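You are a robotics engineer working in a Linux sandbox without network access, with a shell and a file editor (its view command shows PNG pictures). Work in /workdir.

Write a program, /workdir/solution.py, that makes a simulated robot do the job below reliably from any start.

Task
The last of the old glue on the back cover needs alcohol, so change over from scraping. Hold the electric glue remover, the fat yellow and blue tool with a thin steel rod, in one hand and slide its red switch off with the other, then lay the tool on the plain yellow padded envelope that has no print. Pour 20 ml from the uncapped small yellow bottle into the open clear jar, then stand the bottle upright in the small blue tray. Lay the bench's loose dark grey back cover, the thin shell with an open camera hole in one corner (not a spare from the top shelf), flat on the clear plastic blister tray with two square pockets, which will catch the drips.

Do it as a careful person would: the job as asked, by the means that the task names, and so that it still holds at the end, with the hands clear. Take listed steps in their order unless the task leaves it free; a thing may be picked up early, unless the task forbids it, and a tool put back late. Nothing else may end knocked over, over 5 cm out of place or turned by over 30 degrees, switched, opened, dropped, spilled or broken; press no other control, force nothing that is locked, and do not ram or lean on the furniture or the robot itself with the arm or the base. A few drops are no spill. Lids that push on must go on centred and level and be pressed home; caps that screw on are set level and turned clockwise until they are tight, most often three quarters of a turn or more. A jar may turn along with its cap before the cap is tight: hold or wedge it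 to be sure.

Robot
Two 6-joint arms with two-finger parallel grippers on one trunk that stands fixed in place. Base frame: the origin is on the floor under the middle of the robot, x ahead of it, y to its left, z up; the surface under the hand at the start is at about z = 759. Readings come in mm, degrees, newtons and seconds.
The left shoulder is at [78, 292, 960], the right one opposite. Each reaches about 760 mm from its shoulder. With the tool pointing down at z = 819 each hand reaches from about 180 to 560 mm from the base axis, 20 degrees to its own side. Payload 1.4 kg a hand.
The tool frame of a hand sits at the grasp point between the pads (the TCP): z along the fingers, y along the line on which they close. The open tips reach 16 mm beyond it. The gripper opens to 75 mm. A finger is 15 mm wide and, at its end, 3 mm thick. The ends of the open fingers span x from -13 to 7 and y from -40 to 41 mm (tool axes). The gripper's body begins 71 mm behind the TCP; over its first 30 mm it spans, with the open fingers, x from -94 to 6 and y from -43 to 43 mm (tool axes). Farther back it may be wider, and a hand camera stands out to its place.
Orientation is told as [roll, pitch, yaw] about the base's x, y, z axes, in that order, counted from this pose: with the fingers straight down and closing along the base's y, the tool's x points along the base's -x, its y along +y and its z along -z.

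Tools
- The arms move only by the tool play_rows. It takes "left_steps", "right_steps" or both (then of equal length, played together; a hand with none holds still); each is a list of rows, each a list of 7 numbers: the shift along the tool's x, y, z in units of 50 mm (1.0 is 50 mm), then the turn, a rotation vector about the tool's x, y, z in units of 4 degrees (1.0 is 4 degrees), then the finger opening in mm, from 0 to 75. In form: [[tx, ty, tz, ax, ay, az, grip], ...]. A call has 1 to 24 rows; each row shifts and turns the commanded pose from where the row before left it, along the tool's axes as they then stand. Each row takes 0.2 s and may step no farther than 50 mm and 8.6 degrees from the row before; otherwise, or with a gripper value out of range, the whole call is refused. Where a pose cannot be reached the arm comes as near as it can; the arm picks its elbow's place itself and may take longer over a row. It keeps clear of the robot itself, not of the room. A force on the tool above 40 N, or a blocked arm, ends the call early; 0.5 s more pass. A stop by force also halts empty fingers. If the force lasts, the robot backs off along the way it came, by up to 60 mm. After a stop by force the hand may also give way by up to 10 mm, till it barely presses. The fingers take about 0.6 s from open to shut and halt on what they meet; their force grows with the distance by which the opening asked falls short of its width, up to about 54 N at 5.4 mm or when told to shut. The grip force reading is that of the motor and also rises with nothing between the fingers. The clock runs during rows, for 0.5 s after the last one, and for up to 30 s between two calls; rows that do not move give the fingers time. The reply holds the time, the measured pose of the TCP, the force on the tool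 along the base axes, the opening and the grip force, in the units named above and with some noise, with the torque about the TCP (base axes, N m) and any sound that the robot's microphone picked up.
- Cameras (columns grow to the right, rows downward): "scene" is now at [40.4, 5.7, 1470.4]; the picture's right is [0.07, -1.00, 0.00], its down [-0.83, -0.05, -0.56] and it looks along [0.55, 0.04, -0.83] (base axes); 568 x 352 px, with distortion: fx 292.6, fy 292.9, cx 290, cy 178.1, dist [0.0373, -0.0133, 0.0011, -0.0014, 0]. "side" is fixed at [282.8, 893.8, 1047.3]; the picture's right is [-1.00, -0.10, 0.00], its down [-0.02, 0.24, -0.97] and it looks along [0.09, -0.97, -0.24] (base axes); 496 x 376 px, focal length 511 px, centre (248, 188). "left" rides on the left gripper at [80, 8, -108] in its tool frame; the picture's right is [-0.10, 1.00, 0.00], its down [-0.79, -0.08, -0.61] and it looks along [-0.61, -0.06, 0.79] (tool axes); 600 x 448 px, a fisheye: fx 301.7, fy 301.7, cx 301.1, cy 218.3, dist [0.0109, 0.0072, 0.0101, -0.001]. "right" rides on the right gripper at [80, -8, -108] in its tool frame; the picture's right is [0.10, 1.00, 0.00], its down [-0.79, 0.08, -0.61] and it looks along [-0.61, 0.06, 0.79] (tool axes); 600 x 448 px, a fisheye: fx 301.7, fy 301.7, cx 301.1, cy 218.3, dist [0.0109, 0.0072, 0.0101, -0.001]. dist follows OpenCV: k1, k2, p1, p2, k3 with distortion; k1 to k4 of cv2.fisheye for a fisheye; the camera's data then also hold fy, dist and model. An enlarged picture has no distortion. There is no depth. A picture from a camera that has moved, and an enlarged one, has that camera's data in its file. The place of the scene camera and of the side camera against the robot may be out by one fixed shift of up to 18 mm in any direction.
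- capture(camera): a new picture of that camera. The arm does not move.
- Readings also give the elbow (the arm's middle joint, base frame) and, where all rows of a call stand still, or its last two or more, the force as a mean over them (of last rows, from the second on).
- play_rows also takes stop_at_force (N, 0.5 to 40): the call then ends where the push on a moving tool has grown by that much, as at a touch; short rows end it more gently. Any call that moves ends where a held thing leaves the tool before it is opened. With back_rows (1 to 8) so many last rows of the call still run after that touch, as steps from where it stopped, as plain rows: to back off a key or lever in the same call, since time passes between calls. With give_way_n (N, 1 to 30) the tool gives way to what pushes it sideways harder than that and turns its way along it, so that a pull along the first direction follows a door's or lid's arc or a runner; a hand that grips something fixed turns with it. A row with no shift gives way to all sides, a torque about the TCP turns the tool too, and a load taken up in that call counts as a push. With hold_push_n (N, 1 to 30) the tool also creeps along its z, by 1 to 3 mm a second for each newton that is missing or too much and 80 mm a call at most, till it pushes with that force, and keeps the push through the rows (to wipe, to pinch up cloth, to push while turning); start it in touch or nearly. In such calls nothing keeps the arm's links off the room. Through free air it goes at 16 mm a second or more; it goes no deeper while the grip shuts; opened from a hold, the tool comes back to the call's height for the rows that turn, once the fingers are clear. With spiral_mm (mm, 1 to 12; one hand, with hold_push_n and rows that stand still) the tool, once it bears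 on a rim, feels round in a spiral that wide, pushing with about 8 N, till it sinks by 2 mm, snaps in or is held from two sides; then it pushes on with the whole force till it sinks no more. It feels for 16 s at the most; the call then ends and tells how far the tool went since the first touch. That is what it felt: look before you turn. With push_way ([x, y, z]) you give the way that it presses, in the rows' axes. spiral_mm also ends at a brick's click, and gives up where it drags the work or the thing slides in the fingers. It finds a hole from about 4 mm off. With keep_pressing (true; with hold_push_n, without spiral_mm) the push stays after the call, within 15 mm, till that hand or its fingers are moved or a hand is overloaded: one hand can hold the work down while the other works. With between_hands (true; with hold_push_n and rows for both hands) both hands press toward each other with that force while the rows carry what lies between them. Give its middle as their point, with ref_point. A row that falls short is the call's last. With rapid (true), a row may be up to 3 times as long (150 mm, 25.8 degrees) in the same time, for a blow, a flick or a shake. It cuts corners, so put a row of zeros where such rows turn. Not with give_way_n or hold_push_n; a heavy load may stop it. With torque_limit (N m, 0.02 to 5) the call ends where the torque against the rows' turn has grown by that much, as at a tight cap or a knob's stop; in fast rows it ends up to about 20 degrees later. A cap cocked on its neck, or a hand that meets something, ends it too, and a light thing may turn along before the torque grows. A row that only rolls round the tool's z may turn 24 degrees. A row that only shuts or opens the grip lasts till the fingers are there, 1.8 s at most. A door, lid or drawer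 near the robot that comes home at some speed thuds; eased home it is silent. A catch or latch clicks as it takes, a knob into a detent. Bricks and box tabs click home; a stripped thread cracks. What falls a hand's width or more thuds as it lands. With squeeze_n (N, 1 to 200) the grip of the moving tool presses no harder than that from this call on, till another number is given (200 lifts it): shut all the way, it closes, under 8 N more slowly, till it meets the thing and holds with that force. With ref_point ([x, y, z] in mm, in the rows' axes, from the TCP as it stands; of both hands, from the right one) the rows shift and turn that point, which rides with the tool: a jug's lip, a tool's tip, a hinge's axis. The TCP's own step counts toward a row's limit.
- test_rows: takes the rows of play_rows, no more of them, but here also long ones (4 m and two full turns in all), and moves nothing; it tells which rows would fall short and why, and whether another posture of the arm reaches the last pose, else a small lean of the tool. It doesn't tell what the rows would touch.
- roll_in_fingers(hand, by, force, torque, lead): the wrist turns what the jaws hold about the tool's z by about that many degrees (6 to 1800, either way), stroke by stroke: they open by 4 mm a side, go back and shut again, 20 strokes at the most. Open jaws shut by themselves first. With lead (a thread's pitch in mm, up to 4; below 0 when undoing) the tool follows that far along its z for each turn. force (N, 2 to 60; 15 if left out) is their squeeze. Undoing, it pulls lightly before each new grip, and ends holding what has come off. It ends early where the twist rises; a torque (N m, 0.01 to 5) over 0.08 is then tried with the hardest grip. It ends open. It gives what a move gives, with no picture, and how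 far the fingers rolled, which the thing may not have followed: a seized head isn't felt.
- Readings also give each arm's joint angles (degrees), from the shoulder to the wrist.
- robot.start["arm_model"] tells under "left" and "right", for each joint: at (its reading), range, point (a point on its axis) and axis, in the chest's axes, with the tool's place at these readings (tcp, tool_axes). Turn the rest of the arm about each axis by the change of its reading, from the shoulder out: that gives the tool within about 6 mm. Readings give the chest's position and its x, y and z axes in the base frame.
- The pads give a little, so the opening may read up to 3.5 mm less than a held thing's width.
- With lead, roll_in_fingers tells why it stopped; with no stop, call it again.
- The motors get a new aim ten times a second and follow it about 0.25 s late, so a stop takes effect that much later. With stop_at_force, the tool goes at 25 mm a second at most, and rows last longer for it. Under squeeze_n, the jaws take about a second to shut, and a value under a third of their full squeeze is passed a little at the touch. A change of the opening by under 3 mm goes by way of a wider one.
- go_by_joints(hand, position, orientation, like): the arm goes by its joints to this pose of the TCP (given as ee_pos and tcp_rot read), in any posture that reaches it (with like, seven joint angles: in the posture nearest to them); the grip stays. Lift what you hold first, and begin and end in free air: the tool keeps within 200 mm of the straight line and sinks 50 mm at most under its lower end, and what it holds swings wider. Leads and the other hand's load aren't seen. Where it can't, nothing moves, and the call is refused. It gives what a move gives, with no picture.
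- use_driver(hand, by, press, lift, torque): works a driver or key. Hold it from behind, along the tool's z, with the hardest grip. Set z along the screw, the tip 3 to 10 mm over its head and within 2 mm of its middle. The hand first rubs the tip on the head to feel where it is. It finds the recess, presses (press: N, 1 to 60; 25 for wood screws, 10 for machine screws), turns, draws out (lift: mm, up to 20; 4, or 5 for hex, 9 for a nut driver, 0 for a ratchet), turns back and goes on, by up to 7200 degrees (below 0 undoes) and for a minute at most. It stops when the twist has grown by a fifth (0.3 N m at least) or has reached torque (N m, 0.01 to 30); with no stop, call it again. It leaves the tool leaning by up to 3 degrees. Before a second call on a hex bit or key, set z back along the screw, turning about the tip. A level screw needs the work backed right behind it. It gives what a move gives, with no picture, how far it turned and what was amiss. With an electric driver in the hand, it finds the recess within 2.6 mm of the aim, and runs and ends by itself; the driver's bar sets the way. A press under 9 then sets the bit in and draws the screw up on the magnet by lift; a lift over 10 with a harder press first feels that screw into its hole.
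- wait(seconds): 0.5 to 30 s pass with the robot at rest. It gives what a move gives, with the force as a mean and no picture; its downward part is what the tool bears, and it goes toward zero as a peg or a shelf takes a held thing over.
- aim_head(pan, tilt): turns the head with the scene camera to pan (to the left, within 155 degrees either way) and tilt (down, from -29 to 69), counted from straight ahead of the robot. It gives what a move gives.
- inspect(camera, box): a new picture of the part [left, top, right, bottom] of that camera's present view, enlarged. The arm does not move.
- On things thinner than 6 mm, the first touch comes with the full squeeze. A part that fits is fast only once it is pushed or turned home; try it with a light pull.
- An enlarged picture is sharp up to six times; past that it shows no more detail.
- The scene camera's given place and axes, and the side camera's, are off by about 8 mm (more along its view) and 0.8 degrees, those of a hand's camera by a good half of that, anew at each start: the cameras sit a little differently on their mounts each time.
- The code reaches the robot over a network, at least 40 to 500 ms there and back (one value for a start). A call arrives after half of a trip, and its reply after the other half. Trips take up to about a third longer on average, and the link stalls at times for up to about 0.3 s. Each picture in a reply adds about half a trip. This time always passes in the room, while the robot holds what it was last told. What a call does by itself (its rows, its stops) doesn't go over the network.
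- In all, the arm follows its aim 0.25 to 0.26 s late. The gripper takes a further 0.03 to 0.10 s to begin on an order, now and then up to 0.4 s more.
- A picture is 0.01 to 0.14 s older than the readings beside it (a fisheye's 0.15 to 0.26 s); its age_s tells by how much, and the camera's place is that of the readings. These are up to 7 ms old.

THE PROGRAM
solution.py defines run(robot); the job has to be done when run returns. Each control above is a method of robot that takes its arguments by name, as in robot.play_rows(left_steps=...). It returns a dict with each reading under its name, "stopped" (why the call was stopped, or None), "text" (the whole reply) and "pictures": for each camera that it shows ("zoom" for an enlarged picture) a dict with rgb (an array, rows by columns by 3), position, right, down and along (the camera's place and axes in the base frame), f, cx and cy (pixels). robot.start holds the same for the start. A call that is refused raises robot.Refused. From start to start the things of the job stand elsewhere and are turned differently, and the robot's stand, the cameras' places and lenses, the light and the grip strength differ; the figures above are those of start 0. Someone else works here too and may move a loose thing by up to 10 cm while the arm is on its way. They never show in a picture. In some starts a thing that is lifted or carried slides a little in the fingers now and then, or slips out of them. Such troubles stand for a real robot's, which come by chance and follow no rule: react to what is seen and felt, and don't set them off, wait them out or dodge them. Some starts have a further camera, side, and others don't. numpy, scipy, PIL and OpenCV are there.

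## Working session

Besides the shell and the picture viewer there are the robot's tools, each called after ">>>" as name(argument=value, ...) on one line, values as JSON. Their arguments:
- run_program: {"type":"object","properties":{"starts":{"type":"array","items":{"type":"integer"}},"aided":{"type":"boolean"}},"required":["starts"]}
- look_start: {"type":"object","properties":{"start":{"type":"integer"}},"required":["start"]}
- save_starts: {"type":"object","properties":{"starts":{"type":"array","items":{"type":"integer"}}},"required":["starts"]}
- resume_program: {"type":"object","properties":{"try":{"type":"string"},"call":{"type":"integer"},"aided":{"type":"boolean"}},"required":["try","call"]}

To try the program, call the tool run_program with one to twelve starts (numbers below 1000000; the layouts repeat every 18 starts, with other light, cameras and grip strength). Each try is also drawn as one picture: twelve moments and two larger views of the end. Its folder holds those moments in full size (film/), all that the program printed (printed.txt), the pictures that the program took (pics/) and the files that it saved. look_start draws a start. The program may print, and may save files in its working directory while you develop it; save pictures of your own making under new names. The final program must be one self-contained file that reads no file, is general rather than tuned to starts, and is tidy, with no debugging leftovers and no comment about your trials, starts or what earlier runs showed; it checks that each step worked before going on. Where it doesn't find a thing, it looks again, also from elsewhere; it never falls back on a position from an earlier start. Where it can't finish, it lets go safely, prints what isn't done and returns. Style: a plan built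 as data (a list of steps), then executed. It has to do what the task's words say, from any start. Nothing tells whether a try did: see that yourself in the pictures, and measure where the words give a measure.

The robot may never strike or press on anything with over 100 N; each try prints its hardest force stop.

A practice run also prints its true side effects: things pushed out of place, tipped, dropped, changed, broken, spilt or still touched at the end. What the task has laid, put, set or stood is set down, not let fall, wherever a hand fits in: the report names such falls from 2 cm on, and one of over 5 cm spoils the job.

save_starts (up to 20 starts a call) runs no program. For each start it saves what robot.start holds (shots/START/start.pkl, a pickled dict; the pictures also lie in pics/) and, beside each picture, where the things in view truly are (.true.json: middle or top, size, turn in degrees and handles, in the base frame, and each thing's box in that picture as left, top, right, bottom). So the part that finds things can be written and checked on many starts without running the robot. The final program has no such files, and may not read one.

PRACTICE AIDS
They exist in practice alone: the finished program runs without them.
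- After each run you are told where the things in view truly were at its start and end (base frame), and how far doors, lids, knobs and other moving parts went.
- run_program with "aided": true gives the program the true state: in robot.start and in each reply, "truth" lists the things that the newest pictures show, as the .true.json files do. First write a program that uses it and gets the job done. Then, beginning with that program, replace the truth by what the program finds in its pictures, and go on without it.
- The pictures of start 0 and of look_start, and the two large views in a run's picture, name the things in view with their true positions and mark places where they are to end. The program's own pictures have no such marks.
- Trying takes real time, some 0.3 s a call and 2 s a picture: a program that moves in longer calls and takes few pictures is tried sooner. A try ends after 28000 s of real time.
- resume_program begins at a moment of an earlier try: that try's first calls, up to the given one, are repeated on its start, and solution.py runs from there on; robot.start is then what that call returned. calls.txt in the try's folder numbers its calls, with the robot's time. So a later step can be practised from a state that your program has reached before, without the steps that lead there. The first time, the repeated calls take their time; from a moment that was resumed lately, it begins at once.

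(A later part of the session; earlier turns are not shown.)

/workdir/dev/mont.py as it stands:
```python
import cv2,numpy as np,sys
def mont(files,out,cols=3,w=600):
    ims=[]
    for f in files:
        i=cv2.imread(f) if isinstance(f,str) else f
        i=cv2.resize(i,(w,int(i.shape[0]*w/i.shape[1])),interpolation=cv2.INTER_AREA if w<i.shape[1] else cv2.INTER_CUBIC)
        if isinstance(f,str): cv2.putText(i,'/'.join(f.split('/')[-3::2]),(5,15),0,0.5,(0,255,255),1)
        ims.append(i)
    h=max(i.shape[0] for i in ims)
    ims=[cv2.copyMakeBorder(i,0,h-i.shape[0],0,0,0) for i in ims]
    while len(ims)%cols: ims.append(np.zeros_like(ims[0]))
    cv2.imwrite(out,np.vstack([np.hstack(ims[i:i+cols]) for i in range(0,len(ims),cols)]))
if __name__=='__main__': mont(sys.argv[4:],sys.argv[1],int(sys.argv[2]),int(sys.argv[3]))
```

View /tmp/m.png

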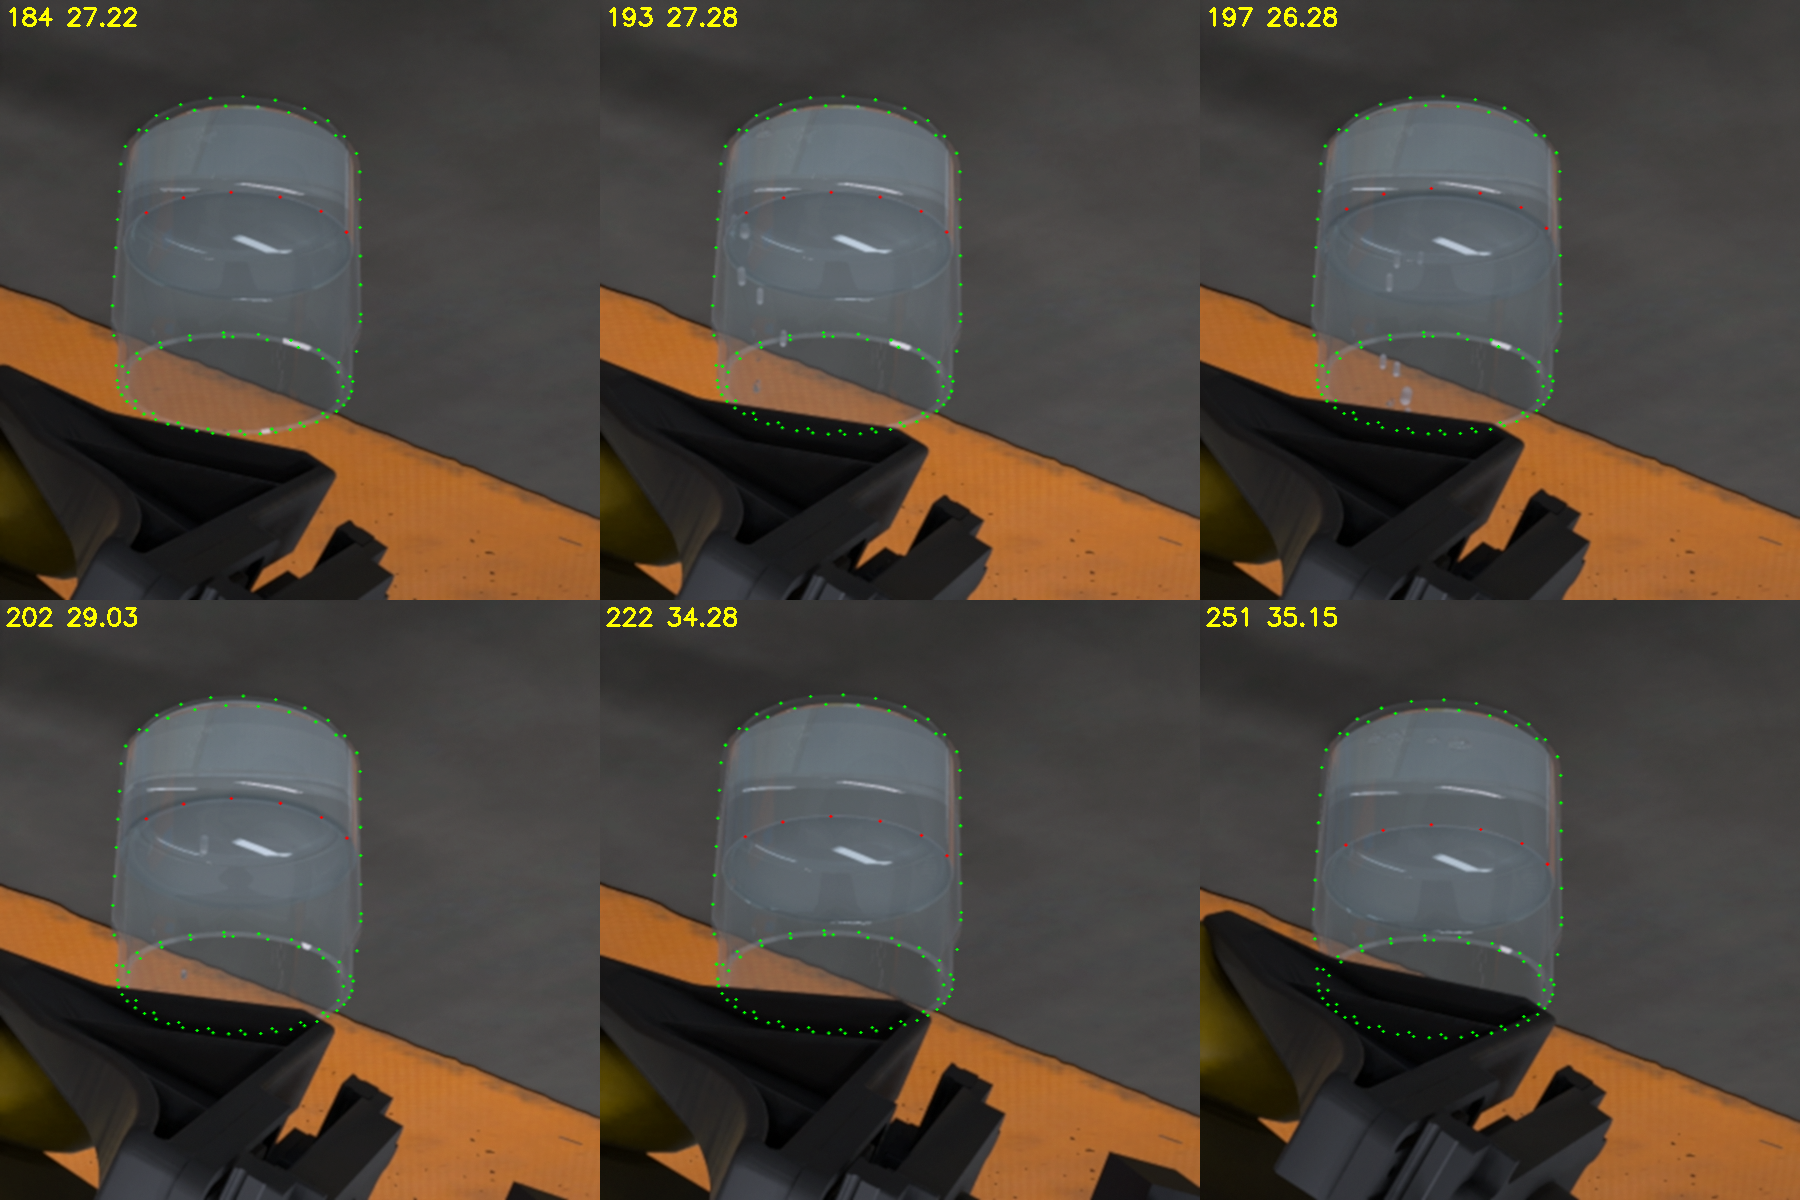

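>>> run_program(starts=[76,77,78,80,81,82,83,84,85,87,88,89])

```text
start 76: the program ran to its end; ended at 486 s after 324 calls; force stops 0; side effects: none; picture: runs/028_start76/film.png
truly, at the start (base frame, mm): electric glue remover middle [633.0, 179.0, 772.0], turned -38.0 degrees; wide padded envelope middle [422.0, 328.0, 761.0], turned 32.0 degrees; yellow needle bottle middle [393.0, -68.0, 806.0], turned -110.0 degrees; alcohol jar middle [468.0, -18.0, 791.0], turned -171.0 degrees; screw tray middle [378.0, 109.0, 765.0], turned 53.0 degrees; phone back cover middle [323.0, -272.0, 760.0], turned 14.0 degrees; two-pocket blister tray middle [510.0, -218.0, 761.0], turned 37.0 degrees; charging cable middle [636.0, -351.0, 763.0]; replacement screen middle [708.0, -207.0, 761.0], turned -29.0 degrees; clamping rubber band middle [745.0, -295.0, 766.0]; rubber-banded phone middle [745.0, -295.0, 766.0], turned -24.0 degrees; charging plug middle [646.0, -49.0, 767.0], turned -9.0 degrees; charging board middle [702.0, -95.0, 761.0], turned -94.0 degrees; needle cap middle [550.0, 450.0, 783.0], turned -90.0 degrees; jar lid middle [550.0, 550.0, 765.0], turned -90.0 degrees; glue tube cap middle [780.0, -430.0, 773.0], turned -90.0 degrees
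truly, at the end (base frame, mm): electric glue remover middle [421.0, 330.0, 774.0], turned -59.0 degrees; wide padded envelope middle [422.0, 328.0, 760.0], turned 32.0 degrees; yellow needle bottle middle [377.0, 112.0, 809.0], turned -79.0 degrees; alcohol jar middle [468.0, -18.0, 791.0], turned -171.0 degrees; screw tray middle [378.0, 109.0, 765.0], turned 53.0 degrees; phone back cover middle [511.0, -215.0, 766.0], turned 39.0 degrees; two-pocket blister tray middle [514.0, -223.0, 761.0], turned 38.0 degrees; glue remover rod middle [461.0, 264.0, 775.0], turned to 709930.9 degrees (shut 0.0, open 360.0); needle cap middle [550.0, 450.0, 783.0], turned -90.0 degrees; jar lid middle [550.0, 550.0, 765.0], turned -90.0 degrees
truly, parts that move: glue remover switch slides from 0 (shut) to 6 (open) mm: 6 at the start, -0 to 6 on the way, 0 at the end; screwdriver swivel turns from 0 (shut) to 360 (open) degrees: 0 at the start, 0 to 0 on the way, 0 at the end; glue remover rod turns from 0 (shut) to 360 (open) degrees: 284665 at the start, 284665 to 709931 on the way, 709931 at the end; charging port slides from 0 (shut) to 0 (open) mm: 0 at the start, 0 to 0 on the way, 0 at the end
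Done: 19.4 of 20 ml poured

start 77: the program ran to its end; ended at 532 s after 364 calls; force stops 0; side effects: none; picture: runs/028_start77/film.png
truly, at the start (base frame, mm): electric glue remover middle [533.0, 179.0, 772.0], turned -38.0 degrees; glue remover switch middle [532.0, 179.0, 787.0], slid to 6.0 (shut 0.0, open 6.0); wide padded envelope middle [410.0, 338.0, 761.0], turned -59.0 degrees; yellow needle bottle middle [325.0, -120.0, 806.0], turned -22.0 degrees; alcohol jar middle [389.0, -3.0, 791.0], turned 6.0 degrees; screw tray middle [281.0, 7.0, 765.0], turned 104.0 degrees; phone back cover middle [256.0, -235.0, 760.0], turned 169.0 degrees; two-pocket blister tray middle [400.0, -277.0, 761.0], turned 168.0 degrees; charging cable middle [535.0, -351.0, 762.0]; replacement screen middle [608.0, -207.0, 761.0], turned -29.0 degrees; clamping rubber band middle [645.0, -295.0, 766.0]; rubber-banded phone middle [645.0, -295.0, 766.0], turned -24.0 degrees; charging board middle [602.0, -95.0, 761.0], turned -94.0 degrees; charging plug middle [546.0, -49.0, 767.0], turned -9.0 degrees; glue tube cap middle [680.0, -430.0, 773.0], turned -90.0 degrees; glue tube middle [690.0, -167.0, 772.0], turned -66.0 degrees
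truly, at the end (base frame, mm): electric glue remover middle [409.0, 336.0, 774.0], turned 31.0 degrees; wide padded envelope middle [410.0, 338.0, 760.0], turned -59.0 degrees; yellow needle bottle middle [281.0, 4.0, 809.0], turned -156.0 degrees; alcohol jar middle [389.0, -3.0, 791.0], turned 6.0 degrees; screw tray middle [281.0, 7.0, 765.0], turned 104.0 degrees; phone back cover middle [395.0, -275.0, 764.0], turned 167.0 degrees; two-pocket blister tray middle [396.0, -277.0, 761.0], turned 168.0 degrees; needle cap middle [450.0, 450.0, 783.0], turned -90.0 degrees; jar lid middle [450.0, 550.0, 765.0], turned -90.0 degrees; glue remover rod middle [475.0, 376.0, 775.0], turned to 1016848.6 degrees (shut 0.0, open 360.0); charging cable middle [535.0, -351.0, 762.0]; solder reel middle [622.0, 600.0, 771.0], turned -90.0 degrees
truly, parts that move: glue remover switch slides from 0 (shut) to 6 (open) mm: 6 at the start, -0 to 6 on the way, 0 at the end; screwdriver swivel turns from 0 (shut) to 360 (open) degrees: 0 at the start, 0 to 0 on the way, 0 at the end; glue remover rod turns from 0 (shut) to 360 (open) degrees: 270215 at the start, 270215 to 1.01685e+06 on the way, 1.01685e+06 at the end; charging port slides from 0 (shut) to 0 (open) mm: 0 at the start, 0 to 0 on the way, 0 at the end
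37 take the tool is not in the hand
Done: 19.4 of 20 ml poured

start 78: the program ran to its end; ended at 472 s after 313 calls; force stops 0; side effects: none; picture: runs/028_start78/film.png
truly, at the start (base frame, mm): electric glue remover middle [533.0, 229.0, 772.0], turned -38.0 degrees; glue remover switch middle [532.0, 229.0, 787.0], slid to 6.0 (shut 0.0, open 6.0); wide padded envelope middle [271.0, 395.0, 761.0], turned 140.0 degrees; yellow needle bottle middle [411.0, 56.0, 806.0], turned -106.0 degrees; alcohol jar middle [381.0, 168.0, 791.0], turned -165.0 degrees; screw tray middle [276.0, 153.0, 765.0], turned 55.0 degrees; phone back cover middle [264.0, -231.0, 760.0], turned -29.0 degrees; two-pocket blister tray middle [405.0, -169.0, 763.0], turned 166.0 degrees; charging cable middle [535.0, -299.0, 764.0]; clamping rubber band middle [645.0, -245.0, 766.0]; rubber-banded phone middle [645.0, -245.0, 766.0], turned -24.0 degrees; replacement screen middle [608.0, -157.0, 761.0], turned -29.0 degrees; glue tube cap middle [680.0, -380.0, 773.0], turned -90.0 degrees; charging board middle [602.0, -45.0, 761.0], turned -94.0 degrees; charging plug middle [546.0, 1.0, 767.0], turned -9.0 degrees; glue tube middle [690.0, -117.0, 772.0], turned -66.0 degrees
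truly, at the end (base frame, mm): electric glue remover middle [273.0, 393.0, 774.0], turned 61.0 degrees; wide padded envelope middle [273.0, 394.0, 760.0], turned 140.0 degrees; yellow needle bottle middle [276.0, 154.0, 809.0], turned -85.0 degrees; alcohol jar middle [381.0, 168.0, 791.0], turned -165.0 degrees; screw tray middle [276.0, 153.0, 765.0], turned 55.0 degrees; phone back cover middle [405.0, -178.0, 764.0], turned -15.0 degrees; two-pocket blister tray middle [408.0, -172.0, 761.0], turned 167.0 degrees; glue remover rod middle [311.0, 461.0, 775.0], turned to 657862.5 degrees (shut 0.0, open 360.0); needle cap middle [450.0, 500.0, 783.0], turned -90.0 degrees; jar lid middle [450.0, 600.0, 765.0], turned -90.0 degrees; charging cable middle [535.0, -301.0, 763.0]; microfibre cloth middle [598.0, -655.0, 761.0]
truly, parts that move: glue remover switch slides from 0 (shut) to 6 (open) mm: 6 at the start, -0 to 6 on the way, 0 at the end; screwdriver swivel turns from 0 (shut) to 360 (open) degrees: 0 at the start, 0 to 0 on the way, 0 at the end; glue remover rod turns from 0 (shut) to 360 (open) degrees: 277656 at the start, 277656 to 657862 on the way, 657862 at the end; charging port slides from 0 (shut) to 0 (open) mm: 0 at the start, 0 to 0 on the way, 0 at the end
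Done: 18.9 of 20 ml poured

start 80: the program ran to its end; ended at 539 s after 340 calls; force stops 0; side effects: none; picture: runs/028_start80/film.png
truly, at the start (base frame, mm): electric glue remover middle [583.0, 179.0, 772.0], turned -38.0 degrees; glue remover switch middle [582.0, 179.0, 787.0], slid to 6.0 (shut 0.0, open 6.0); wide padded envelope middle [354.0, 385.0, 761.0], turned -150.0 degrees; yellow needle bottle middle [437.0, 86.0, 806.0], turned -18.0 degrees; alcohol jar middle [369.0, 188.0, 791.0], turned -173.0 degrees; screw tray middle [356.0, 6.0, 765.0], turned -161.0 degrees; phone back cover middle [284.0, -211.0, 760.0], turned 27.0 degrees; two-pocket blister tray middle [445.0, -180.0, 761.0], turned 176.0 degrees; charging cable middle [585.0, -351.0, 762.0]; replacement screen middle [658.0, -207.0, 761.0], turned -29.0 degrees; clamping rubber band middle [695.0, -295.0, 766.0]; rubber-banded phone middle [695.0, -295.0, 766.0], turned -24.0 degrees; charging plug middle [596.0, -49.0, 767.0], turned -9.0 degrees; charging board middle [652.0, -95.0, 761.0], turned -94.0 degrees; glue tube cap middle [730.0, -430.0, 773.0], turned -90.0 degrees; needle cap middle [500.0, 450.0, 783.0], turned -90.0 degrees
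truly, at the end (base frame, mm): electric glue remover middle [352.0, 390.0, 774.0], turned -60.0 degrees; wide padded envelope middle [354.0, 385.0, 760.0], turned -150.0 degrees; yellow needle bottle middle [357.0, 7.0, 809.0], turned -23.0 degrees; alcohol jar middle [369.0, 188.0, 791.0], turned -173.0 degrees; screw tray middle [356.0, 6.0, 765.0], turned -161.0 degrees; phone back cover middle [447.0, -185.0, 764.0], turned -4.0 degrees; two-pocket blister tray middle [444.0, -181.0, 761.0], turned 177.0 degrees; glue remover rod middle [391.0, 323.0, 775.0], turned to 632390.5 degrees (shut 0.0, open 360.0); needle cap middle [500.0, 450.0, 783.0], turned -90.0 degrees; jar lid middle [500.0, 550.0, 765.0], turned -90.0 degrees; charging cable middle [585.0, -351.0, 762.0]
truly, parts that move: glue remover switch slides from 0 (shut) to 6 (open) mm: 6 at the start, -0 to 6 on the way, 0 at the end; screwdriver swivel turns from 0 (shut) to 360 (open) degrees: 0 at the start, 0 to 0 on the way, 0 at the end; glue remover rod turns from 0 (shut) to 360 (open) degrees: 283695 at the start, 283695 to 632390 on the way, 632390 at the end; charging port slides from 0 (shut) to 0 (open) mm: -0 at the start, -0 to -0 on the way, -0 at the end
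Done: 20.2 of 20 ml poured
284 take the cover is no longer where it was seen

start 81: the program ran to its end; ended at 528 s after 350 calls; force stops 0; side effects: none; picture: runs/028_start81/film.png
truly, at the start (base frame, mm): electric glue remover middle [683.0, 78.0, 772.0], turned -38.0 degrees; glue remover switch middle [682.0, 79.0, 787.0], slid to 6.0 (shut 0.0, open 6.0); wide padded envelope middle [460.0, 213.0, 761.0], turned -100.0 degrees; yellow needle bottle middle [502.0, -18.0, 806.0], turned 50.0 degrees; alcohol jar middle [445.0, 62.0, 791.0], turned 2.0 degrees; screw tray middle [408.0, -36.0, 765.0], turned -106.0 degrees; phone back cover middle [414.0, -352.0, 760.0], turned -43.0 degrees; two-pocket blister tray middle [579.0, -328.0, 761.0], turned -6.0 degrees; needle cap middle [600.0, 350.0, 783.0], turned -90.0 degrees; jar lid middle [600.0, 450.0, 765.0], turned -90.0 degrees
truly, at the end (base frame, mm): electric glue remover middle [458.0, 212.0, 774.0], turned -10.0 degrees; glue remover switch middle [452.0, 213.0, 789.0], slid to 0.0 (shut 0.0, open 6.0); wide padded envelope middle [460.0, 213.0, 760.0], turned -100.0 degrees; yellow needle bottle middle [412.0, -36.0, 809.0], turned 40.0 degrees; alcohol jar middle [445.0, 62.0, 791.0], turned 2.0 degrees; screw tray middle [408.0, -36.0, 765.0], turned -106.0 degrees; phone back cover middle [589.0, -330.0, 766.0], turned 162.0 degrees; two-pocket blister tray middle [593.0, -325.0, 761.0], turned -4.0 degrees; jar lid middle [600.0, 450.0, 765.0], turned -90.0 degrees; needle cap middle [600.0, 350.0, 783.0], turned -90.0 degrees; glue remover rod middle [535.0, 198.0, 775.0], turned to 733499.5 degrees (shut 0.0, open 360.0)
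truly, parts that move: glue remover switch slides from 0 (shut) to 6 (open) mm: 6 at the start, -0 to 6 on the way, 0 at the end; screwdriver swivel turns from 0 (shut) to 360 (open) degrees: 0 at the start, 0 to 0 on the way, 0 at the end; glue remover rod turns from 0 (shut) to 360 (open) degrees: 288278 at the start, 288278 to 733500 on the way, 733500 at the end; charging port slides from 0 (shut) to 0 (open) mm: -0 at the start, -0 to -0 on the way, -0 at the end
Done: 19.8 of 20 ml poured

start 82: the program ran to its end; ended at 537 s after 330 calls; force stops 0; side effects: none; picture: runs/028_start82/film.png
truly, at the start (base frame, mm): electric glue remover middle [633.0, 229.0, 772.0], turned -38.0 degrees; wide padded envelope middle [378.0, 383.0, 761.0], turned 148.0 degrees; yellow needle bottle middle [446.0, 2.0, 806.0], turned 49.0 degrees; alcohol jar middle [502.0, 106.0, 791.0], turned 121.0 degrees; screw tray middle [380.0, 176.0, 765.0], turned 159.0 degrees; phone back cover middle [344.0, -234.0, 760.0], turned 14.0 degrees; two-pocket blister tray middle [486.0, -251.0, 761.0], turned -172.0 degrees; charging cable middle [635.0, -301.0, 762.0]; replacement screen middle [708.0, -157.0, 761.0], turned -29.0 degrees; clamping rubber band middle [745.0, -245.0, 766.0]; rubber-banded phone middle [745.0, -245.0, 766.0], turned -24.0 degrees; glue tube cap middle [780.0, -380.0, 773.0], turned -90.0 degrees; charging plug middle [646.0, 1.0, 767.0], turned -9.0 degrees; charging board middle [702.0, -45.0, 761.0], turned -94.0 degrees; glue tube middle [790.0, -117.0, 772.0], turned -66.0 degrees
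truly, at the end (base frame, mm): electric glue remover middle [376.0, 380.0, 774.0], turned 59.0 degrees; wide padded envelope middle [378.0, 383.0, 760.0], turned 148.0 degrees; yellow needle bottle middle [382.0, 179.0, 809.0], turned 79.0 degrees; alcohol jar middle [502.0, 106.0, 791.0], turned 122.0 degrees; screw tray middle [380.0, 176.0, 765.0], turned 159.0 degrees; phone back cover middle [484.0, -255.0, 764.0], turned 7.0 degrees; two-pocket blister tray middle [486.0, -254.0, 761.0], turned -172.0 degrees; glue remover rod middle [416.0, 446.0, 775.0], turned to 732260.0 degrees (shut 0.0, open 360.0); needle cap middle [550.0, 500.0, 783.0], turned -90.0 degrees; jar lid middle [550.0, 600.0, 765.0], turned -90.0 degrees
truly, parts that move: glue remover switch slides from 0 (shut) to 6 (open) mm: 6 at the start, -0 to 6 on the way, 0 at the end; screwdriver swivel turns from 0 (shut) to 360 (open) degrees: 0 at the start, 0 to 0 on the way, 0 at the end; glue remover rod turns from 0 (shut) to 360 (open) degrees: 292538 at the start, 292538 to 732260 on the way, 732260 at the end; charging port slides from 0 (shut) to 0 (open) mm: -0 at the start, -0 to -0 on the way, -0 at the end
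Done: 19.9 of 20 ml poured

start 83: the program ran to its end; ended at 476 s after 338 calls; force stops 0; side effects: none; picture: runs/028_start83/film.png
truly, at the start (base frame, mm): electric glue remover middle [533.0, 179.0, 772.0], turned -38.0 degrees; glue remover switch middle [532.0, 179.0, 787.0], slid to 6.0 (shut 0.0, open 6.0); wide padded envelope middle [317.0, 347.0, 761.0], turned -63.0 degrees; yellow needle bottle middle [362.0, 11.0, 806.0], turned -30.0 degrees; alcohol jar middle [326.0, 113.0, 791.0], turned 67.0 degrees; screw tray middle [263.0, -18.0, 765.0], turned 91.0 degrees; phone back cover middle [230.0, -274.0, 760.0], turned 7.0 degrees; two-pocket blister tray middle [403.0, -266.0, 761.0], turned -8.0 degrees; charging cable middle [535.0, -351.0, 762.0]; replacement screen middle [608.0, -207.0, 761.0], turned -29.0 degrees; clamping rubber band middle [645.0, -295.0, 766.0]; rubber-banded phone middle [645.0, -295.0, 766.0], turned -24.0 degrees; charging board middle [602.0, -95.0, 761.0], turned -94.0 degrees; charging plug middle [546.0, -49.0, 767.0], turned -9.0 degrees; glue tube cap middle [680.0, -430.0, 773.0], turned -90.0 degrees; needle cap middle [450.0, 450.0, 783.0], turned -90.0 degrees
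truly, at the end (base frame, mm): electric glue remover middle [311.0, 343.0, 774.0], turned 41.0 degrees; wide padded envelope middle [316.0, 349.0, 760.0], turned -63.0 degrees; yellow needle bottle middle [260.0, -19.0, 809.0], turned -9.0 degrees; alcohol jar middle [326.0, 113.0, 791.0], turned 67.0 degrees; screw tray middle [263.0, -18.0, 765.0], turned 91.0 degrees; phone back cover middle [397.0, -270.0, 764.0], turned 172.0 degrees; two-pocket blister tray middle [397.0, -268.0, 761.0], turned -8.0 degrees; glue remover rod middle [369.0, 394.0, 775.0], turned to 787549.5 degrees (shut 0.0, open 360.0); needle cap middle [450.0, 450.0, 783.0], turned -90.0 degrees; jar lid middle [450.0, 550.0, 765.0], turned -90.0 degrees; charging cable middle [535.0, -351.0, 762.0]; solder reel middle [622.0, 600.0, 771.0], turned -90.0 degrees
truly, parts that move: glue remover switch slides from 0 (shut) to 6 (open) mm: 6 at the start, -0 to 6 on the way, 0 at the end; screwdriver swivel turns from 0 (shut) to 360 (open) degrees: 0 at the start, 0 to 0 on the way, 0 at the end; glue remover rod turns from 0 (shut) to 360 (open) degrees: 280567 at the start, 280567 to 787550 on the way, 787550 at the end; charging port slides from 0 (shut) to 0 (open) mm: -0 at the start, -0 to -0 on the way, -0 at the end
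42 switch_off the glue remover is not to be seen in the other hand
Done: 19.9 of 20 ml poured

start 84: the program ran to its end; ended at 451 s after 325 calls; force stops 0; side effects: none; picture: runs/028_start84/film.png
truly, at the start (base frame, mm): electric glue remover middle [633.0, 179.0, 772.0], turned -38.0 degrees; glue remover switch middle [632.0, 179.0, 787.0], slid to 6.0 (shut 0.0, open 6.0); wide padded envelope middle [359.0, 306.0, 761.0], turned 158.0 degrees; yellow needle bottle middle [417.0, -98.0, 806.0], turned -81.0 degrees; alcohol jar middle [462.0, 87.0, 791.0], turned 127.0 degrees; screw tray middle [362.0, 70.0, 765.0], turned 125.0 degrees; phone back cover middle [336.0, -330.0, 760.0], turned 157.0 degrees; two-pocket blister tray middle [511.0, -265.0, 761.0], turned 176.0 degrees; charging cable middle [636.0, -352.0, 762.0]; replacement screen middle [708.0, -207.0, 761.0], turned -29.0 degrees; clamping rubber band middle [745.0, -295.0, 766.0]; rubber-banded phone middle [745.0, -295.0, 766.0], turned -24.0 degrees; charging plug middle [646.0, -49.0, 767.0], turned -9.0 degrees; charging board middle [702.0, -95.0, 761.0], turned -94.0 degrees; glue tube cap middle [780.0, -430.0, 773.0], turned -90.0 degrees; glue tube middle [790.0, -167.0, 772.0], turned -66.0 degrees
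truly, at the end (base frame, mm): electric glue remover middle [358.0, 301.0, 774.0], turned 68.0 degrees; glue remover switch middle [355.0, 295.0, 789.0], slid to 0.0 (shut 0.0, open 6.0); wide padded envelope middle [359.0, 306.0, 760.0], turned 158.0 degrees; yellow needle bottle middle [364.0, 72.0, 809.0], turned -53.0 degrees; alcohol jar middle [462.0, 87.0, 791.0], turned 127.0 degrees; screw tray middle [362.0, 70.0, 765.0], turned 124.0 degrees; phone back cover middle [514.0, -266.0, 764.0], turned 178.0 degrees; two-pocket blister tray middle [510.0, -264.0, 761.0], turned 175.0 degrees; glue remover rod middle [387.0, 373.0, 775.0], turned to 663243.7 degrees (shut 0.0, open 360.0); needle cap middle [550.0, 450.0, 783.0], turned -90.0 degrees; jar lid middle [550.0, 550.0, 765.0], turned -90.0 degrees; charging cable middle [636.0, -352.0, 762.0]
truly, parts that move: glue remover switch slides from 0 (shut) to 6 (open) mm: 6 at the start, 0 to 6 on the way, 0 at the end; screwdriver swivel turns from 0 (shut) to 360 (open) degrees: 0 at the start, 0 to 0 on the way, 0 at the end; glue remover rod turns from 0 (shut) to 360 (open) degrees: 275337 at the start, 275337 to 663244 on the way, 663244 at the end; charging port slides from 0 (shut) to 0 (open) mm: -0 at the start, -0 to -0 on the way, -0 at the end; top pedestal drawer slides from 0 (shut) to 455 (open) mm: 0 at the start, 0 to 0 on the way, 0 at the end
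Done: 20.1 of 20 ml poured

start 85: the program ran to its end; ended at 474 s after 319 calls; force stops 0; side effects: none; picture: runs/028_start85/film.png
truly, at the start (base frame, mm): electric glue remover middle [583.0, 229.0, 772.0], turned -38.0 degrees; glue remover switch middle [582.0, 229.0, 787.0], slid to 6.0 (shut 0.0, open 6.0); wide padded envelope middle [318.0, 362.0, 761.0], turned 176.0 degrees; yellow needle bottle middle [400.0, -7.0, 806.0], turned 149.0 degrees; alcohol jar middle [477.0, 115.0, 791.0], turned 137.0 degrees; screw tray middle [271.0, 155.0, 765.0], turned -2.0 degrees; phone back cover middle [298.0, -119.0, 760.0], turned 103.0 degrees; two-pocket blister tray middle [470.0, -223.0, 761.0], turned -159.0 degrees; charging cable middle [587.0, -303.0, 763.0]; replacement screen middle [658.0, -157.0, 761.0], turned -29.0 degrees; clamping rubber band middle [695.0, -245.0, 766.0]; rubber-banded phone middle [695.0, -245.0, 766.0], turned -24.0 degrees; glue tube cap middle [730.0, -380.0, 773.0], turned -90.0 degrees; charging board middle [652.0, -45.0, 761.0], turned -94.0 degrees; charging plug middle [596.0, 1.0, 767.0], turned -9.0 degrees; needle cap middle [500.0, 500.0, 783.0], turned -90.0 degrees
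truly, at the end (base frame, mm): electric glue remover middle [318.0, 363.0, 774.0], turned 86.0 degrees; wide padded envelope middle [318.0, 362.0, 760.0], turned 176.0 degrees; yellow needle bottle middle [268.0, 152.0, 809.0], turned -23.0 degrees; alcohol jar middle [477.0, 115.0, 791.0], turned 137.0 degrees; screw tray middle [271.0, 155.0, 765.0], turned -2.0 degrees; phone back cover middle [465.0, -219.0, 767.0], turned 21.0 degrees; two-pocket blister tray middle [471.0, -221.0, 761.0], turned -159.0 degrees; glue remover rod middle [323.0, 440.0, 775.0], turned to 663890.7 degrees (shut 0.0, open 360.0); needle cap middle [500.0, 500.0, 783.0], turned -90.0 degrees; jar lid middle [500.0, 600.0, 765.0], turned -90.0 degrees; charging cable middle [587.0, -303.0, 763.0]
truly, parts that move: glue remover switch slides from 0 (shut) to 6 (open) mm: 6 at the start, -0 to 6 on the way, 0 at the end; screwdriver swivel turns from 0 (shut) to 360 (open) degrees: 0 at the start, 0 to 0 on the way, 0 at the end; glue remover rod turns from 0 (shut) to 360 (open) degrees: 285636 at the start, 285636 to 663891 on the way, 663891 at the end; charging port slides from 0 (shut) to 0 (open) mm: -0 at the start, -0 to -0 on the way, -0 at the end
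Done: 19.9 of 20 ml poured

start 87: the program ran to its end; ended at 514 s after 341 calls; force stops 0; side effects: none; picture: runs/028_start87/film.png
truly, at the start (base frame, mm): electric glue remover middle [583.0, 179.0, 772.0], turned -38.0 degrees; wide padded envelope middle [402.0, 332.0, 761.0], turned 80.0 degrees; yellow needle bottle middle [412.0, -51.0, 806.0], turned 84.0 degrees; alcohol jar middle [381.0, 30.0, 791.0], turned -22.0 degrees; screw tray middle [333.0, -65.0, 765.0], turned 10.0 degrees; phone back cover middle [323.0, -265.0, 760.0], turned -31.0 degrees; two-pocket blister tray middle [470.0, -180.0, 761.0], turned -161.0 degrees; charging cable middle [586.0, -352.0, 763.0]; replacement screen middle [658.0, -207.0, 761.0], turned -29.0 degrees; clamping rubber band middle [695.0, -295.0, 766.0]; rubber-banded phone middle [695.0, -295.0, 766.0], turned -24.0 degrees; charging plug middle [596.0, -49.0, 767.0], turned -9.0 degrees; glue tube cap middle [730.0, -430.0, 773.0], turned -90.0 degrees; glue tube middle [740.0, -167.0, 772.0], turned -66.0 degrees; SIM tray middle [691.0, -66.0, 763.0], turned -103.0 degrees; green screwdriver middle [773.0, -192.0, 766.0], turned 99.0 degrees
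truly, at the end (base frame, mm): electric glue remover middle [402.0, 334.0, 774.0], turned -10.0 degrees; glue remover switch middle [395.0, 335.0, 789.0], slid to 0.0 (shut 0.0, open 6.0); wide padded envelope middle [402.0, 332.0, 760.0], turned 80.0 degrees; yellow needle bottle middle [331.0, -67.0, 809.0], turned 63.0 degrees; alcohol jar middle [381.0, 30.0, 791.0], turned -22.0 degrees; screw tray middle [333.0, -65.0, 765.0], turned 10.0 degrees; phone back cover middle [472.0, -185.0, 766.0], turned 21.0 degrees; two-pocket blister tray middle [468.0, -182.0, 761.0], turned -161.0 degrees; needle cap middle [500.0, 450.0, 783.0], turned -90.0 degrees; jar lid middle [500.0, 550.0, 765.0], turned -90.0 degrees; glue remover rod middle [478.0, 320.0, 775.0], turned to 683700.9 degrees (shut 0.0, open 360.0); charging cable middle [586.0, -352.0, 764.0]
truly, parts that move: glue remover switch slides from 0 (shut) to 6 (open) mm: 6 at the start, -0 to 6 on the way, 0 at the end; screwdriver swivel turns from 0 (shut) to 360 (open) degrees: 0 at the start, 0 to 0 on the way, 0 at the end; glue remover rod turns from 0 (shut) to 360 (open) degrees: 287415 at the start, 287415 to 683701 on the way, 683701 at the end; charging port slides from 0 (shut) to 0 (open) mm: -0 at the start, -0 to -0 on the way, -0 at the end
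Done: 19.5 of 20 ml poured

start 88: the program ran to its end; ended at 451 s after 306 calls; force stops 0; side effects: none; picture: runs/028_start88/film.png
truly, at the start (base frame, mm): electric glue remover middle [583.0, 179.0, 772.0], turned -38.0 degrees; glue remover switch middle [582.0, 179.0, 787.0], slid to 6.0 (shut 0.0, open 6.0); wide padded envelope middle [448.0, 305.0, 761.0], turned 2.0 degrees; yellow needle bottle middle [440.0, -16.0, 806.0], turned 112.0 degrees; alcohol jar middle [408.0, 128.0, 791.0], turned -172.0 degrees; screw tray middle [273.0, -30.0, 765.0], turned -148.0 degrees; phone back cover middle [295.0, -181.0, 760.0], turned -19.0 degrees; two-pocket blister tray middle [435.0, -286.0, 761.0], turned -1.0 degrees; charging cable middle [585.0, -351.0, 762.0]; replacement screen middle [658.0, -207.0, 761.0], turned -29.0 degrees; clamping rubber band middle [695.0, -295.0, 766.0]; rubber-banded phone middle [695.0, -295.0, 766.0], turned -24.0 degrees; charging plug middle [596.0, -49.0, 767.0], turned -9.0 degrees; charging board middle [652.0, -95.0, 761.0], turned -94.0 degrees; needle cap middle [500.0, 450.0, 783.0], turned -90.0 degrees; glue tube cap middle [730.0, -430.0, 773.0], turned -90.0 degrees
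truly, at the end (base frame, mm): electric glue remover middle [447.0, 309.0, 774.0], turned -73.0 degrees; wide padded envelope middle [448.0, 305.0, 760.0], turned 2.0 degrees; yellow needle bottle middle [271.0, -29.0, 809.0], turned -86.0 degrees; alcohol jar middle [408.0, 128.0, 791.0], turned -172.0 degrees; screw tray middle [273.0, -30.0, 765.0], turned -148.0 degrees; phone back cover middle [432.0, -281.0, 764.0], turned 179.0 degrees; two-pocket blister tray middle [435.0, -286.0, 761.0], turned -1.0 degrees; needle cap middle [500.0, 450.0, 783.0], turned -90.0 degrees; jar lid middle [500.0, 550.0, 765.0], turned -90.0 degrees; glue remover rod middle [469.0, 235.0, 775.0], turned to 636820.0 degrees (shut 0.0, open 360.0); charging cable middle [585.0, -351.0, 762.0]
truly, parts that move: glue remover switch slides from 0 (shut) to 6 (open) mm: 6 at the start, -0 to 6 on the way, 0 at the end; screwdriver swivel turns from 0 (shut) to 360 (open) degrees: 0 at the start, 0 to 0 on the way, 0 at the end; glue remover rod turns from 0 (shut) to 360 (open) degrees: 285204 at the start, 285204 to 636820 on the way, 636820 at the end; charging port slides from 0 (shut) to 0 (open) mm: -0 at the start, -0 to -0 on the way, -0 at the end
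Done: 19.7 of 20 ml poured

start 89: the program ran to its end; ended at 469 s after 304 calls; force stops 0; side effects: none; picture: runs/028_start89/film.png
truly, at the start (base frame, mm): electric glue remover middle [583.0, 179.0, 772.0], turned -38.0 degrees; glue remover switch middle [582.0, 179.0, 787.0], slid to 6.0 (shut 0.0, open 6.0); wide padded envelope middle [393.0, 240.0, 761.0], turned 178.0 degrees; yellow needle bottle middle [394.0, -47.0, 806.0], turned 77.0 degrees; alcohol jar middle [410.0, 73.0, 791.0], turned -19.0 degrees; screw tray middle [266.0, -105.0, 765.0], turned -82.0 degrees; phone back cover middle [301.0, -302.0, 760.0], turned 2.0 degrees; two-pocket blister tray middle [453.0, -198.0, 761.0], turned -177.0 degrees; needle cap middle [500.0, 450.0, 783.0], turned -90.0 degrees; charging cable middle [585.0, -351.0, 762.0]; jar lid middle [500.0, 550.0, 765.0], turned -90.0 degrees; replacement screen middle [658.0, -207.0, 761.0], turned -29.0 degrees; screwdriver swivel middle [642.0, 169.0, 768.0], turned to 0.0 degrees (shut 0.0, open 360.0); clamping rubber band middle [695.0, -295.0, 766.0]; rubber-banded phone middle [695.0, -295.0, 766.0], turned -24.0 degrees; glue remover rod middle [644.0, 131.0, 773.0], turned to 41972.1 degrees (shut 0.0, open 360.0)
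truly, at the end (base frame, mm): electric glue remover middle [390.0, 247.0, 774.0], turned -92.0 degrees; glue remover switch middle [391.0, 254.0, 789.0], slid to 0.0 (shut 0.0, open 6.0); wide padded envelope middle [393.0, 240.0, 760.0], turned 178.0 degrees; yellow needle bottle middle [264.0, -106.0, 809.0], turned -106.0 degrees; alcohol jar middle [410.0, 73.0, 791.0], turned -19.0 degrees; screw tray middle [266.0, -105.0, 765.0], turned -82.0 degrees; phone back cover middle [450.0, -204.0, 764.0], turned -178.0 degrees; two-pocket blister tray middle [449.0, -199.0, 761.0], turned -177.0 degrees; needle cap middle [500.0, 450.0, 783.0], turned -90.0 degrees; jar lid middle [500.0, 550.0, 765.0], turned -90.0 degrees; glue remover rod middle [388.0, 170.0, 775.0], turned to 668849.9 degrees (shut 0.0, open 360.0); charging cable middle [585.0, -351.0, 762.0]
truly, parts that move: glue remover switch slides from 0 (shut) to 6 (open) mm: 6 at the start, -0 to 6 on the way, 0 at the end; screwdriver swivel turns from 0 (shut) to 360 (open) degrees: 0 at the start, 0 to 0 on the way, 0 at the end; glue remover rod turns from 0 (shut) to 360 (open) degrees: 41972.1 at the start, 41972.1 to 668850 on the way, 668850 at the end; charging port slides from 0 (shut) to 0 (open) mm: -0 at the start, -0 to -0 on the way, -0 at the end
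Done: 19.4 of 20 ml poured
```

```bash
cd /workdir/dev; awk '$1>=26 && $1<=62' ../runs/028_start83/log.txt | grep -v " mv l \| mv r .*settle" | cut -c1-165 | head -40; echo; awk '$1>=30 && $1<=85' ../runs/028_start77/log.txt | grep -v " mv " | cut -c1-150 | head -40
```

```text
26 >> check_hold [] cpu 72 wall 442
27 see tool check_hold 0.67 [519.7 184.2 768.9] tilt [2.4 0.1] yaw -36.1 ('d', [0.6, 0.5, 1.7])
27 see tool check_hold 0.67 [519.7 184.2 768.9] tilt [2.4 0.1] yaw -36.1 
27    grip [-27.3   0.1  18.5] z [ 18.9  -0.3 -54.1] y [ 0.7 57.3 -0.1]
28 >> check_hold [] cpu 74 wall 451
29 see tool check_hold 0.61 [521.7 184.3 820.5] tilt [1.9 0.1] yaw -35.8 ('d', [0.8, -0.4, -0.4])
29 see tool check_hold 0.61 [521.7 184.3 820.5] tilt [1.9 0.1] yaw -35.8 
29    grip [-28.    0.2  18.9] z [ 18.7  -0.6 -54.2] y [ 0.9 57.3 -0.4]
29 >> switch_off [] cpu 77 wall 461
31 >> check_hold [] cpu 77 wall 468
32 see tool check_hold 0.82 [397.5   2.7 900. ] tilt [ 1.2 -1.7] yaw -89.6 
32    grip [-28.3   0.2  19.2] z [ 19.1  -0.4 -54. ] y [ 0.9 57.3 -0.1]
34    mv r travel 11 at [ 396.4  -91.7 1010.4] lag [-0.9 -2.1 -0. ] [-0.5 -0.4 -0.2] F [-2.2, -0.6, 1.5] w 0.0 40.1 t 84.2
37 see tool see_switch 0.60 [403.3  -2.8 901.5] tilt [-0.7 -0.6] yaw -90.7 ('d', [3.5, -1.9, -7.0])
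37 switch F tip [42.  -5.2 72.1]
40 see tool see_switch 0.36 [403.3  -1.4 901.2] tilt [-2.  -0.6] yaw -90.9 ('d', [-0.1, 1.4, -0.4])
41    mv r switch_off 5 at [ 398.1 -102.1  994.2] lag [ 0.2 -0.1 -8.7] [-0.4  0.9 -0.3] F [-3.3, 1.4, -3.7] w 0.0 40.3 t 95.5
41 >> park ['right'] cpu 83 wall 506
42    mv r travel 10 at [ 262.5 -469.1  982.3] lag [ 2.5  0.9 -2.7] [ 0.6  0.1 -0.1] F [-2.5, 2.3, -2.9] w 75.2 0.0 t 98.3
42 !! switch_off Trouble('the glue remover is not to be seen in the other hand')
42 >> switch_off [] cpu 83 wall 509
44 >> check_hold [] cpu 84 wall 513
45 see tool check_hold 0.78 [400.4   0.3 908. ] tilt [ 0.  -0.3] yaw -89.8 
45    grip [-28.6   0.2  19.4] z [ 19.1  -0.7 -54. ] y [ 1.  57.3 -0.4]
46    mv r travel 11 at [ 398.1  -87.4 1010.3] lag [0.4 1.  0.3] [-0.5 -0.3 -0.2] F [-8.1, 0.2, -1.9] w 0.0 39.2 t 104.3
49 see tool see_switch 0.61 [402.8  -2.  901. ] tilt [-0.7 -0.8] yaw -90.6 ('d', [2.5, -2.3, -7.0])
49 switch F tip [41.3 -4.2 72.9]
52 see tool see_switch 0.40 [402.4  -0.9 900.4] tilt [-1.5 -0.6] yaw -90.9 ('d', [-0.4, 1.2, -0.6])
52 switch F tip [25.4 -1.6 46.5]
59    mv r lower 1 at [398.8 -26.2 945.1] lag [ 1.9 -1.1  0.9] [-0.3  0.1 -0.3] F [0.8, -0.6, 1.4] w 0.0 39.9 t 120.1
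60    mv r lower 1 at [399.6 -25.8 944. ] lag [ 3.1 -0.6  4.8] [-0.2 -0.7 -0.3] F [1.2, -0.6, 2.5] w 0.0 39.7 t 120.9
61    mv r lower 1 at [398.9 -26.3 940. ] lag [ 3.2 -0.8  5.4] [-0.2 -0.8 -0.4] F [-0.9, -0.1, 0.7] w 0.0 40.2 t 121.8
62    mv r lower 1 at [398.3 -26.1 936.9] lag [ 3.1 -0.6  5.2] [ 0.  -0.8 -0.2] F [0.6, -0.9, 1.9] w 0.0 39.5 t 122.6

34 >> check_hold [] cpu 72 wall 451
35 see tool check_hold 0.78 [526.1 178.9 780. ] tilt [1.3 0.6] yaw -38.2 
35    grip [-27.8  -0.2  19.8] z [ 32.1   0.2 -47.5] y [ 0.  57.3  0.3]
36   # play_rows stopped in row 4 (left hand): the held thing left the tool; the commanded pose is now the measured one []
36 >> check_hold [] cpu 72 wall 455
37 !! check_hold Trouble('the tool is not in the hand')
37 !! take Trouble('the tool is not in the hand')
37 >> take ['tool', 'envelope'] cpu 72 wall 456
37 >> approach ['tool', 'envelope'] cpu 72 wall 456
37 >> park ['right'] cpu 72 wall 457
37 >> look ['left', 'tool', ''] cpu 72 wall 457
39 see tool spot 0.99 [521.5 177.4 770.9] tilt [ 0.1 -0.4] yaw -43.5 ('d', [-9.0, -0.9, 11.9])
39 see tool65 spot 0.54 [536.2 173.1 747.6] tilt [-7.1 -1.4] yaw -43.9 ('d', [5.8, -5.2, -11.4])
39 see tool-65 spot 0.37 [533.1 173.4 750.6] tilt [1.2 3. ] yaw -43.1 ('d', [2.7, -4.9, -8.4])
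39 see tool115 spot 0.54 [535.2 171.9 748.1] tilt [-0.8  4. ] yaw -43.4 ('d', [4.7, -6.4, -10.9])
39 see tool-115 spot 0.34 [527.  164.8 748.8] tilt [-1.9  1.8] yaw -44.6 ('d', [-3.5, -13.5, -10.2])
39 see tool180 spot 0.41 [521.9 177.2 770.4] tilt [-0.  -0.3] yaw -43.2 ('d', [-8.6, -1.1, 11.4])
42 see tool spot 0.99 [521.6 178.  768.3] tilt [-0.   0.2] yaw -43.3 ('d', [-0.0, 1.5, -2.7])
42 see tool65 spot 0.54 [527.6 179.  754.2] tilt [-2.5 -1.9] yaw -43.1 ('d', [6.0, 2.6, -16.8])
42 see tool-65 spot 0.27 [523.3 183.  761.3] tilt [2.5 3.8] yaw -44.3 ('d', [1.7, 6.6, -9.8])
42 see tool115 spot 0.46 [533.3 172.9 751.8] tilt [0.3 3.9] yaw -42.9 ('d', [11.7, -3.6, -19.3])
42 see tool-115 spot 0.35 [526.5 164.7 750.3] tilt [-2.7 -0.9] yaw -44.4 ('d', [4.9, -11.8, -20.7])
42 see tool180 spot 0.42 [521.5 178.  768.4] tilt [-0.1  0.1] yaw -43.3 ('d', [-0.0, 1.5, -2.6])
45 see tool spot 0.97 [521.5 179.1 767.3] tilt [-0.4  0.1] yaw -42.8 ('d', [-0.0, 0.7, -0.9])
45 see tool65 spot 0.52 [523.1 181.9 757.2] tilt [-0.5 -0.1] yaw -42.8 ('d', [1.5, 3.6, -11.0])
45 see tool-65 spot 0.17 [537.1 170.7 754.6] tilt [0.6 1.5] yaw -42.4 ('d', [15.5, -7.7, -13.6])
45 see tool115 spot 0.32 [534.4 173.3 755.1] tilt [-0.3  2.5] yaw -42.9 ('d', [12.9, -5.1, -13.1])
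45 see tool-115 spot 0.31 [524.5 180.6 756.2] tilt [-0.6  0.4] yaw -43.0 ('d', [2.9, 2.2, -12.0])
45 see tool180 spot 0.40 [521.4 179.1 767.4] tilt [0.1 0.5] yaw -42.8 ('d', [-0.1, 0.7, -0.9])
50 >> check_hold [] cpu 127 wall 705
51 see tool check_hold 0.83 [509.8 180.2 771.5] tilt [ 2.5 -0.2] yaw -43.8 
51    grip [-30.   -0.3  20.5] z [ 28.4   0.5 -49.8] y [-1.2 57.3 -0.1]
52 >> check_hold [] cpu 127 wall 708
53 see tool check_hold 0.79 [512.2 179.5 824.2] tilt [2.8 0.9] yaw -44.2 
53    grip [-30.3  -0.5  20.6] z [ 28.    1.6 -50. ] y [-1.6 57.3  1. ]
53 >> switch_off [] cpu 127 wall 711
55 >> check_hold [] cpu 127 wall 716
56 see tool check_hold 0.84 [398.7   2.4 906.4] tilt [ 0.1 -1.5] yaw -120.4 
56    grip [-30.6  -0.6  20.7] z [ 28.5   2.2 -49.7] y [-2.1 57.2  1.3]
64 see tool see_switch 0.72 [396.9   9.1 920.4] tilt [-3.5 -0.2] yaw -118.0 ('d', [-3.7, 9.2, 12.6])
```

```bash
cd /workdir/dev; for r in ../runs/02[378]_*; do echo -n "${r##*start}: "; grep "see tool see_switch" $r/log.txt | awk '{printf "%s ",$5}'; echo -n " | "; done | fold -w 200; echo; python mont.py /tmp/m.png 3 600 ../runs/028_start83/v037_tool.jpg ../runs/028_start83/v040_tool.jpg ../runs/028_start83/v029_tool.jpg
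```

```text
22: 0.71 0.69 0.70 0.67  | 62: 0.72 0.71 0.72 0.71  | 63: 0.74 0.63 0.70 0.70  | 64: 0.79 0.69 0.72 0.72  | 65: 0.64 0.41 0.57 0.44  | 66: 0.77 0.69 0.74 0.73  | 67: 0.65 0.58 0.66 0.54  | 68: 0.76 0.
66 0.72 0.67  | 69: 0.76 0.73 0.73 0.72  | 70: 0.72 0.66 0.71 0.71  | 68: 0.73 0.72 0.74 0.70  | 71: 0.74 0.72 0.73 0.73  | 72: 0.72 0.74 0.74 0.73  | 73: 0.62 0.48 0.67 0.61  | 74: 0.72 0.59 0.75 0.7
0  | 75: 0.74 0.69 0.72 0.69  | 79: 0.68 0.56 0.69 0.50  | 86: 0.78 0.75 0.75 0.74  | 76: 0.72 0.71 0.73 0.71  | 77: 0.72 0.66 0.67 0.66  | 78: 0.69 0.61 0.65 0.65  | 80: 0.77 0.73 0.73 0.72  | 81: 0.
72 0.72 0.73 0.73  | 82: 0.75 0.72 0.75 0.73  | 83: 0.60 0.36 0.61 0.40 0.51 0.44  | 84: 0.75 0.71 0.74 0.73  | 85: 0.79 0.65 0.67 0.63  | 87: 0.72 0.69 0.72 0.74  | 88: 0.78 0.72 0.74 0.67  | 89: 0.7
5 0.71 0.74 0.72  | 
```

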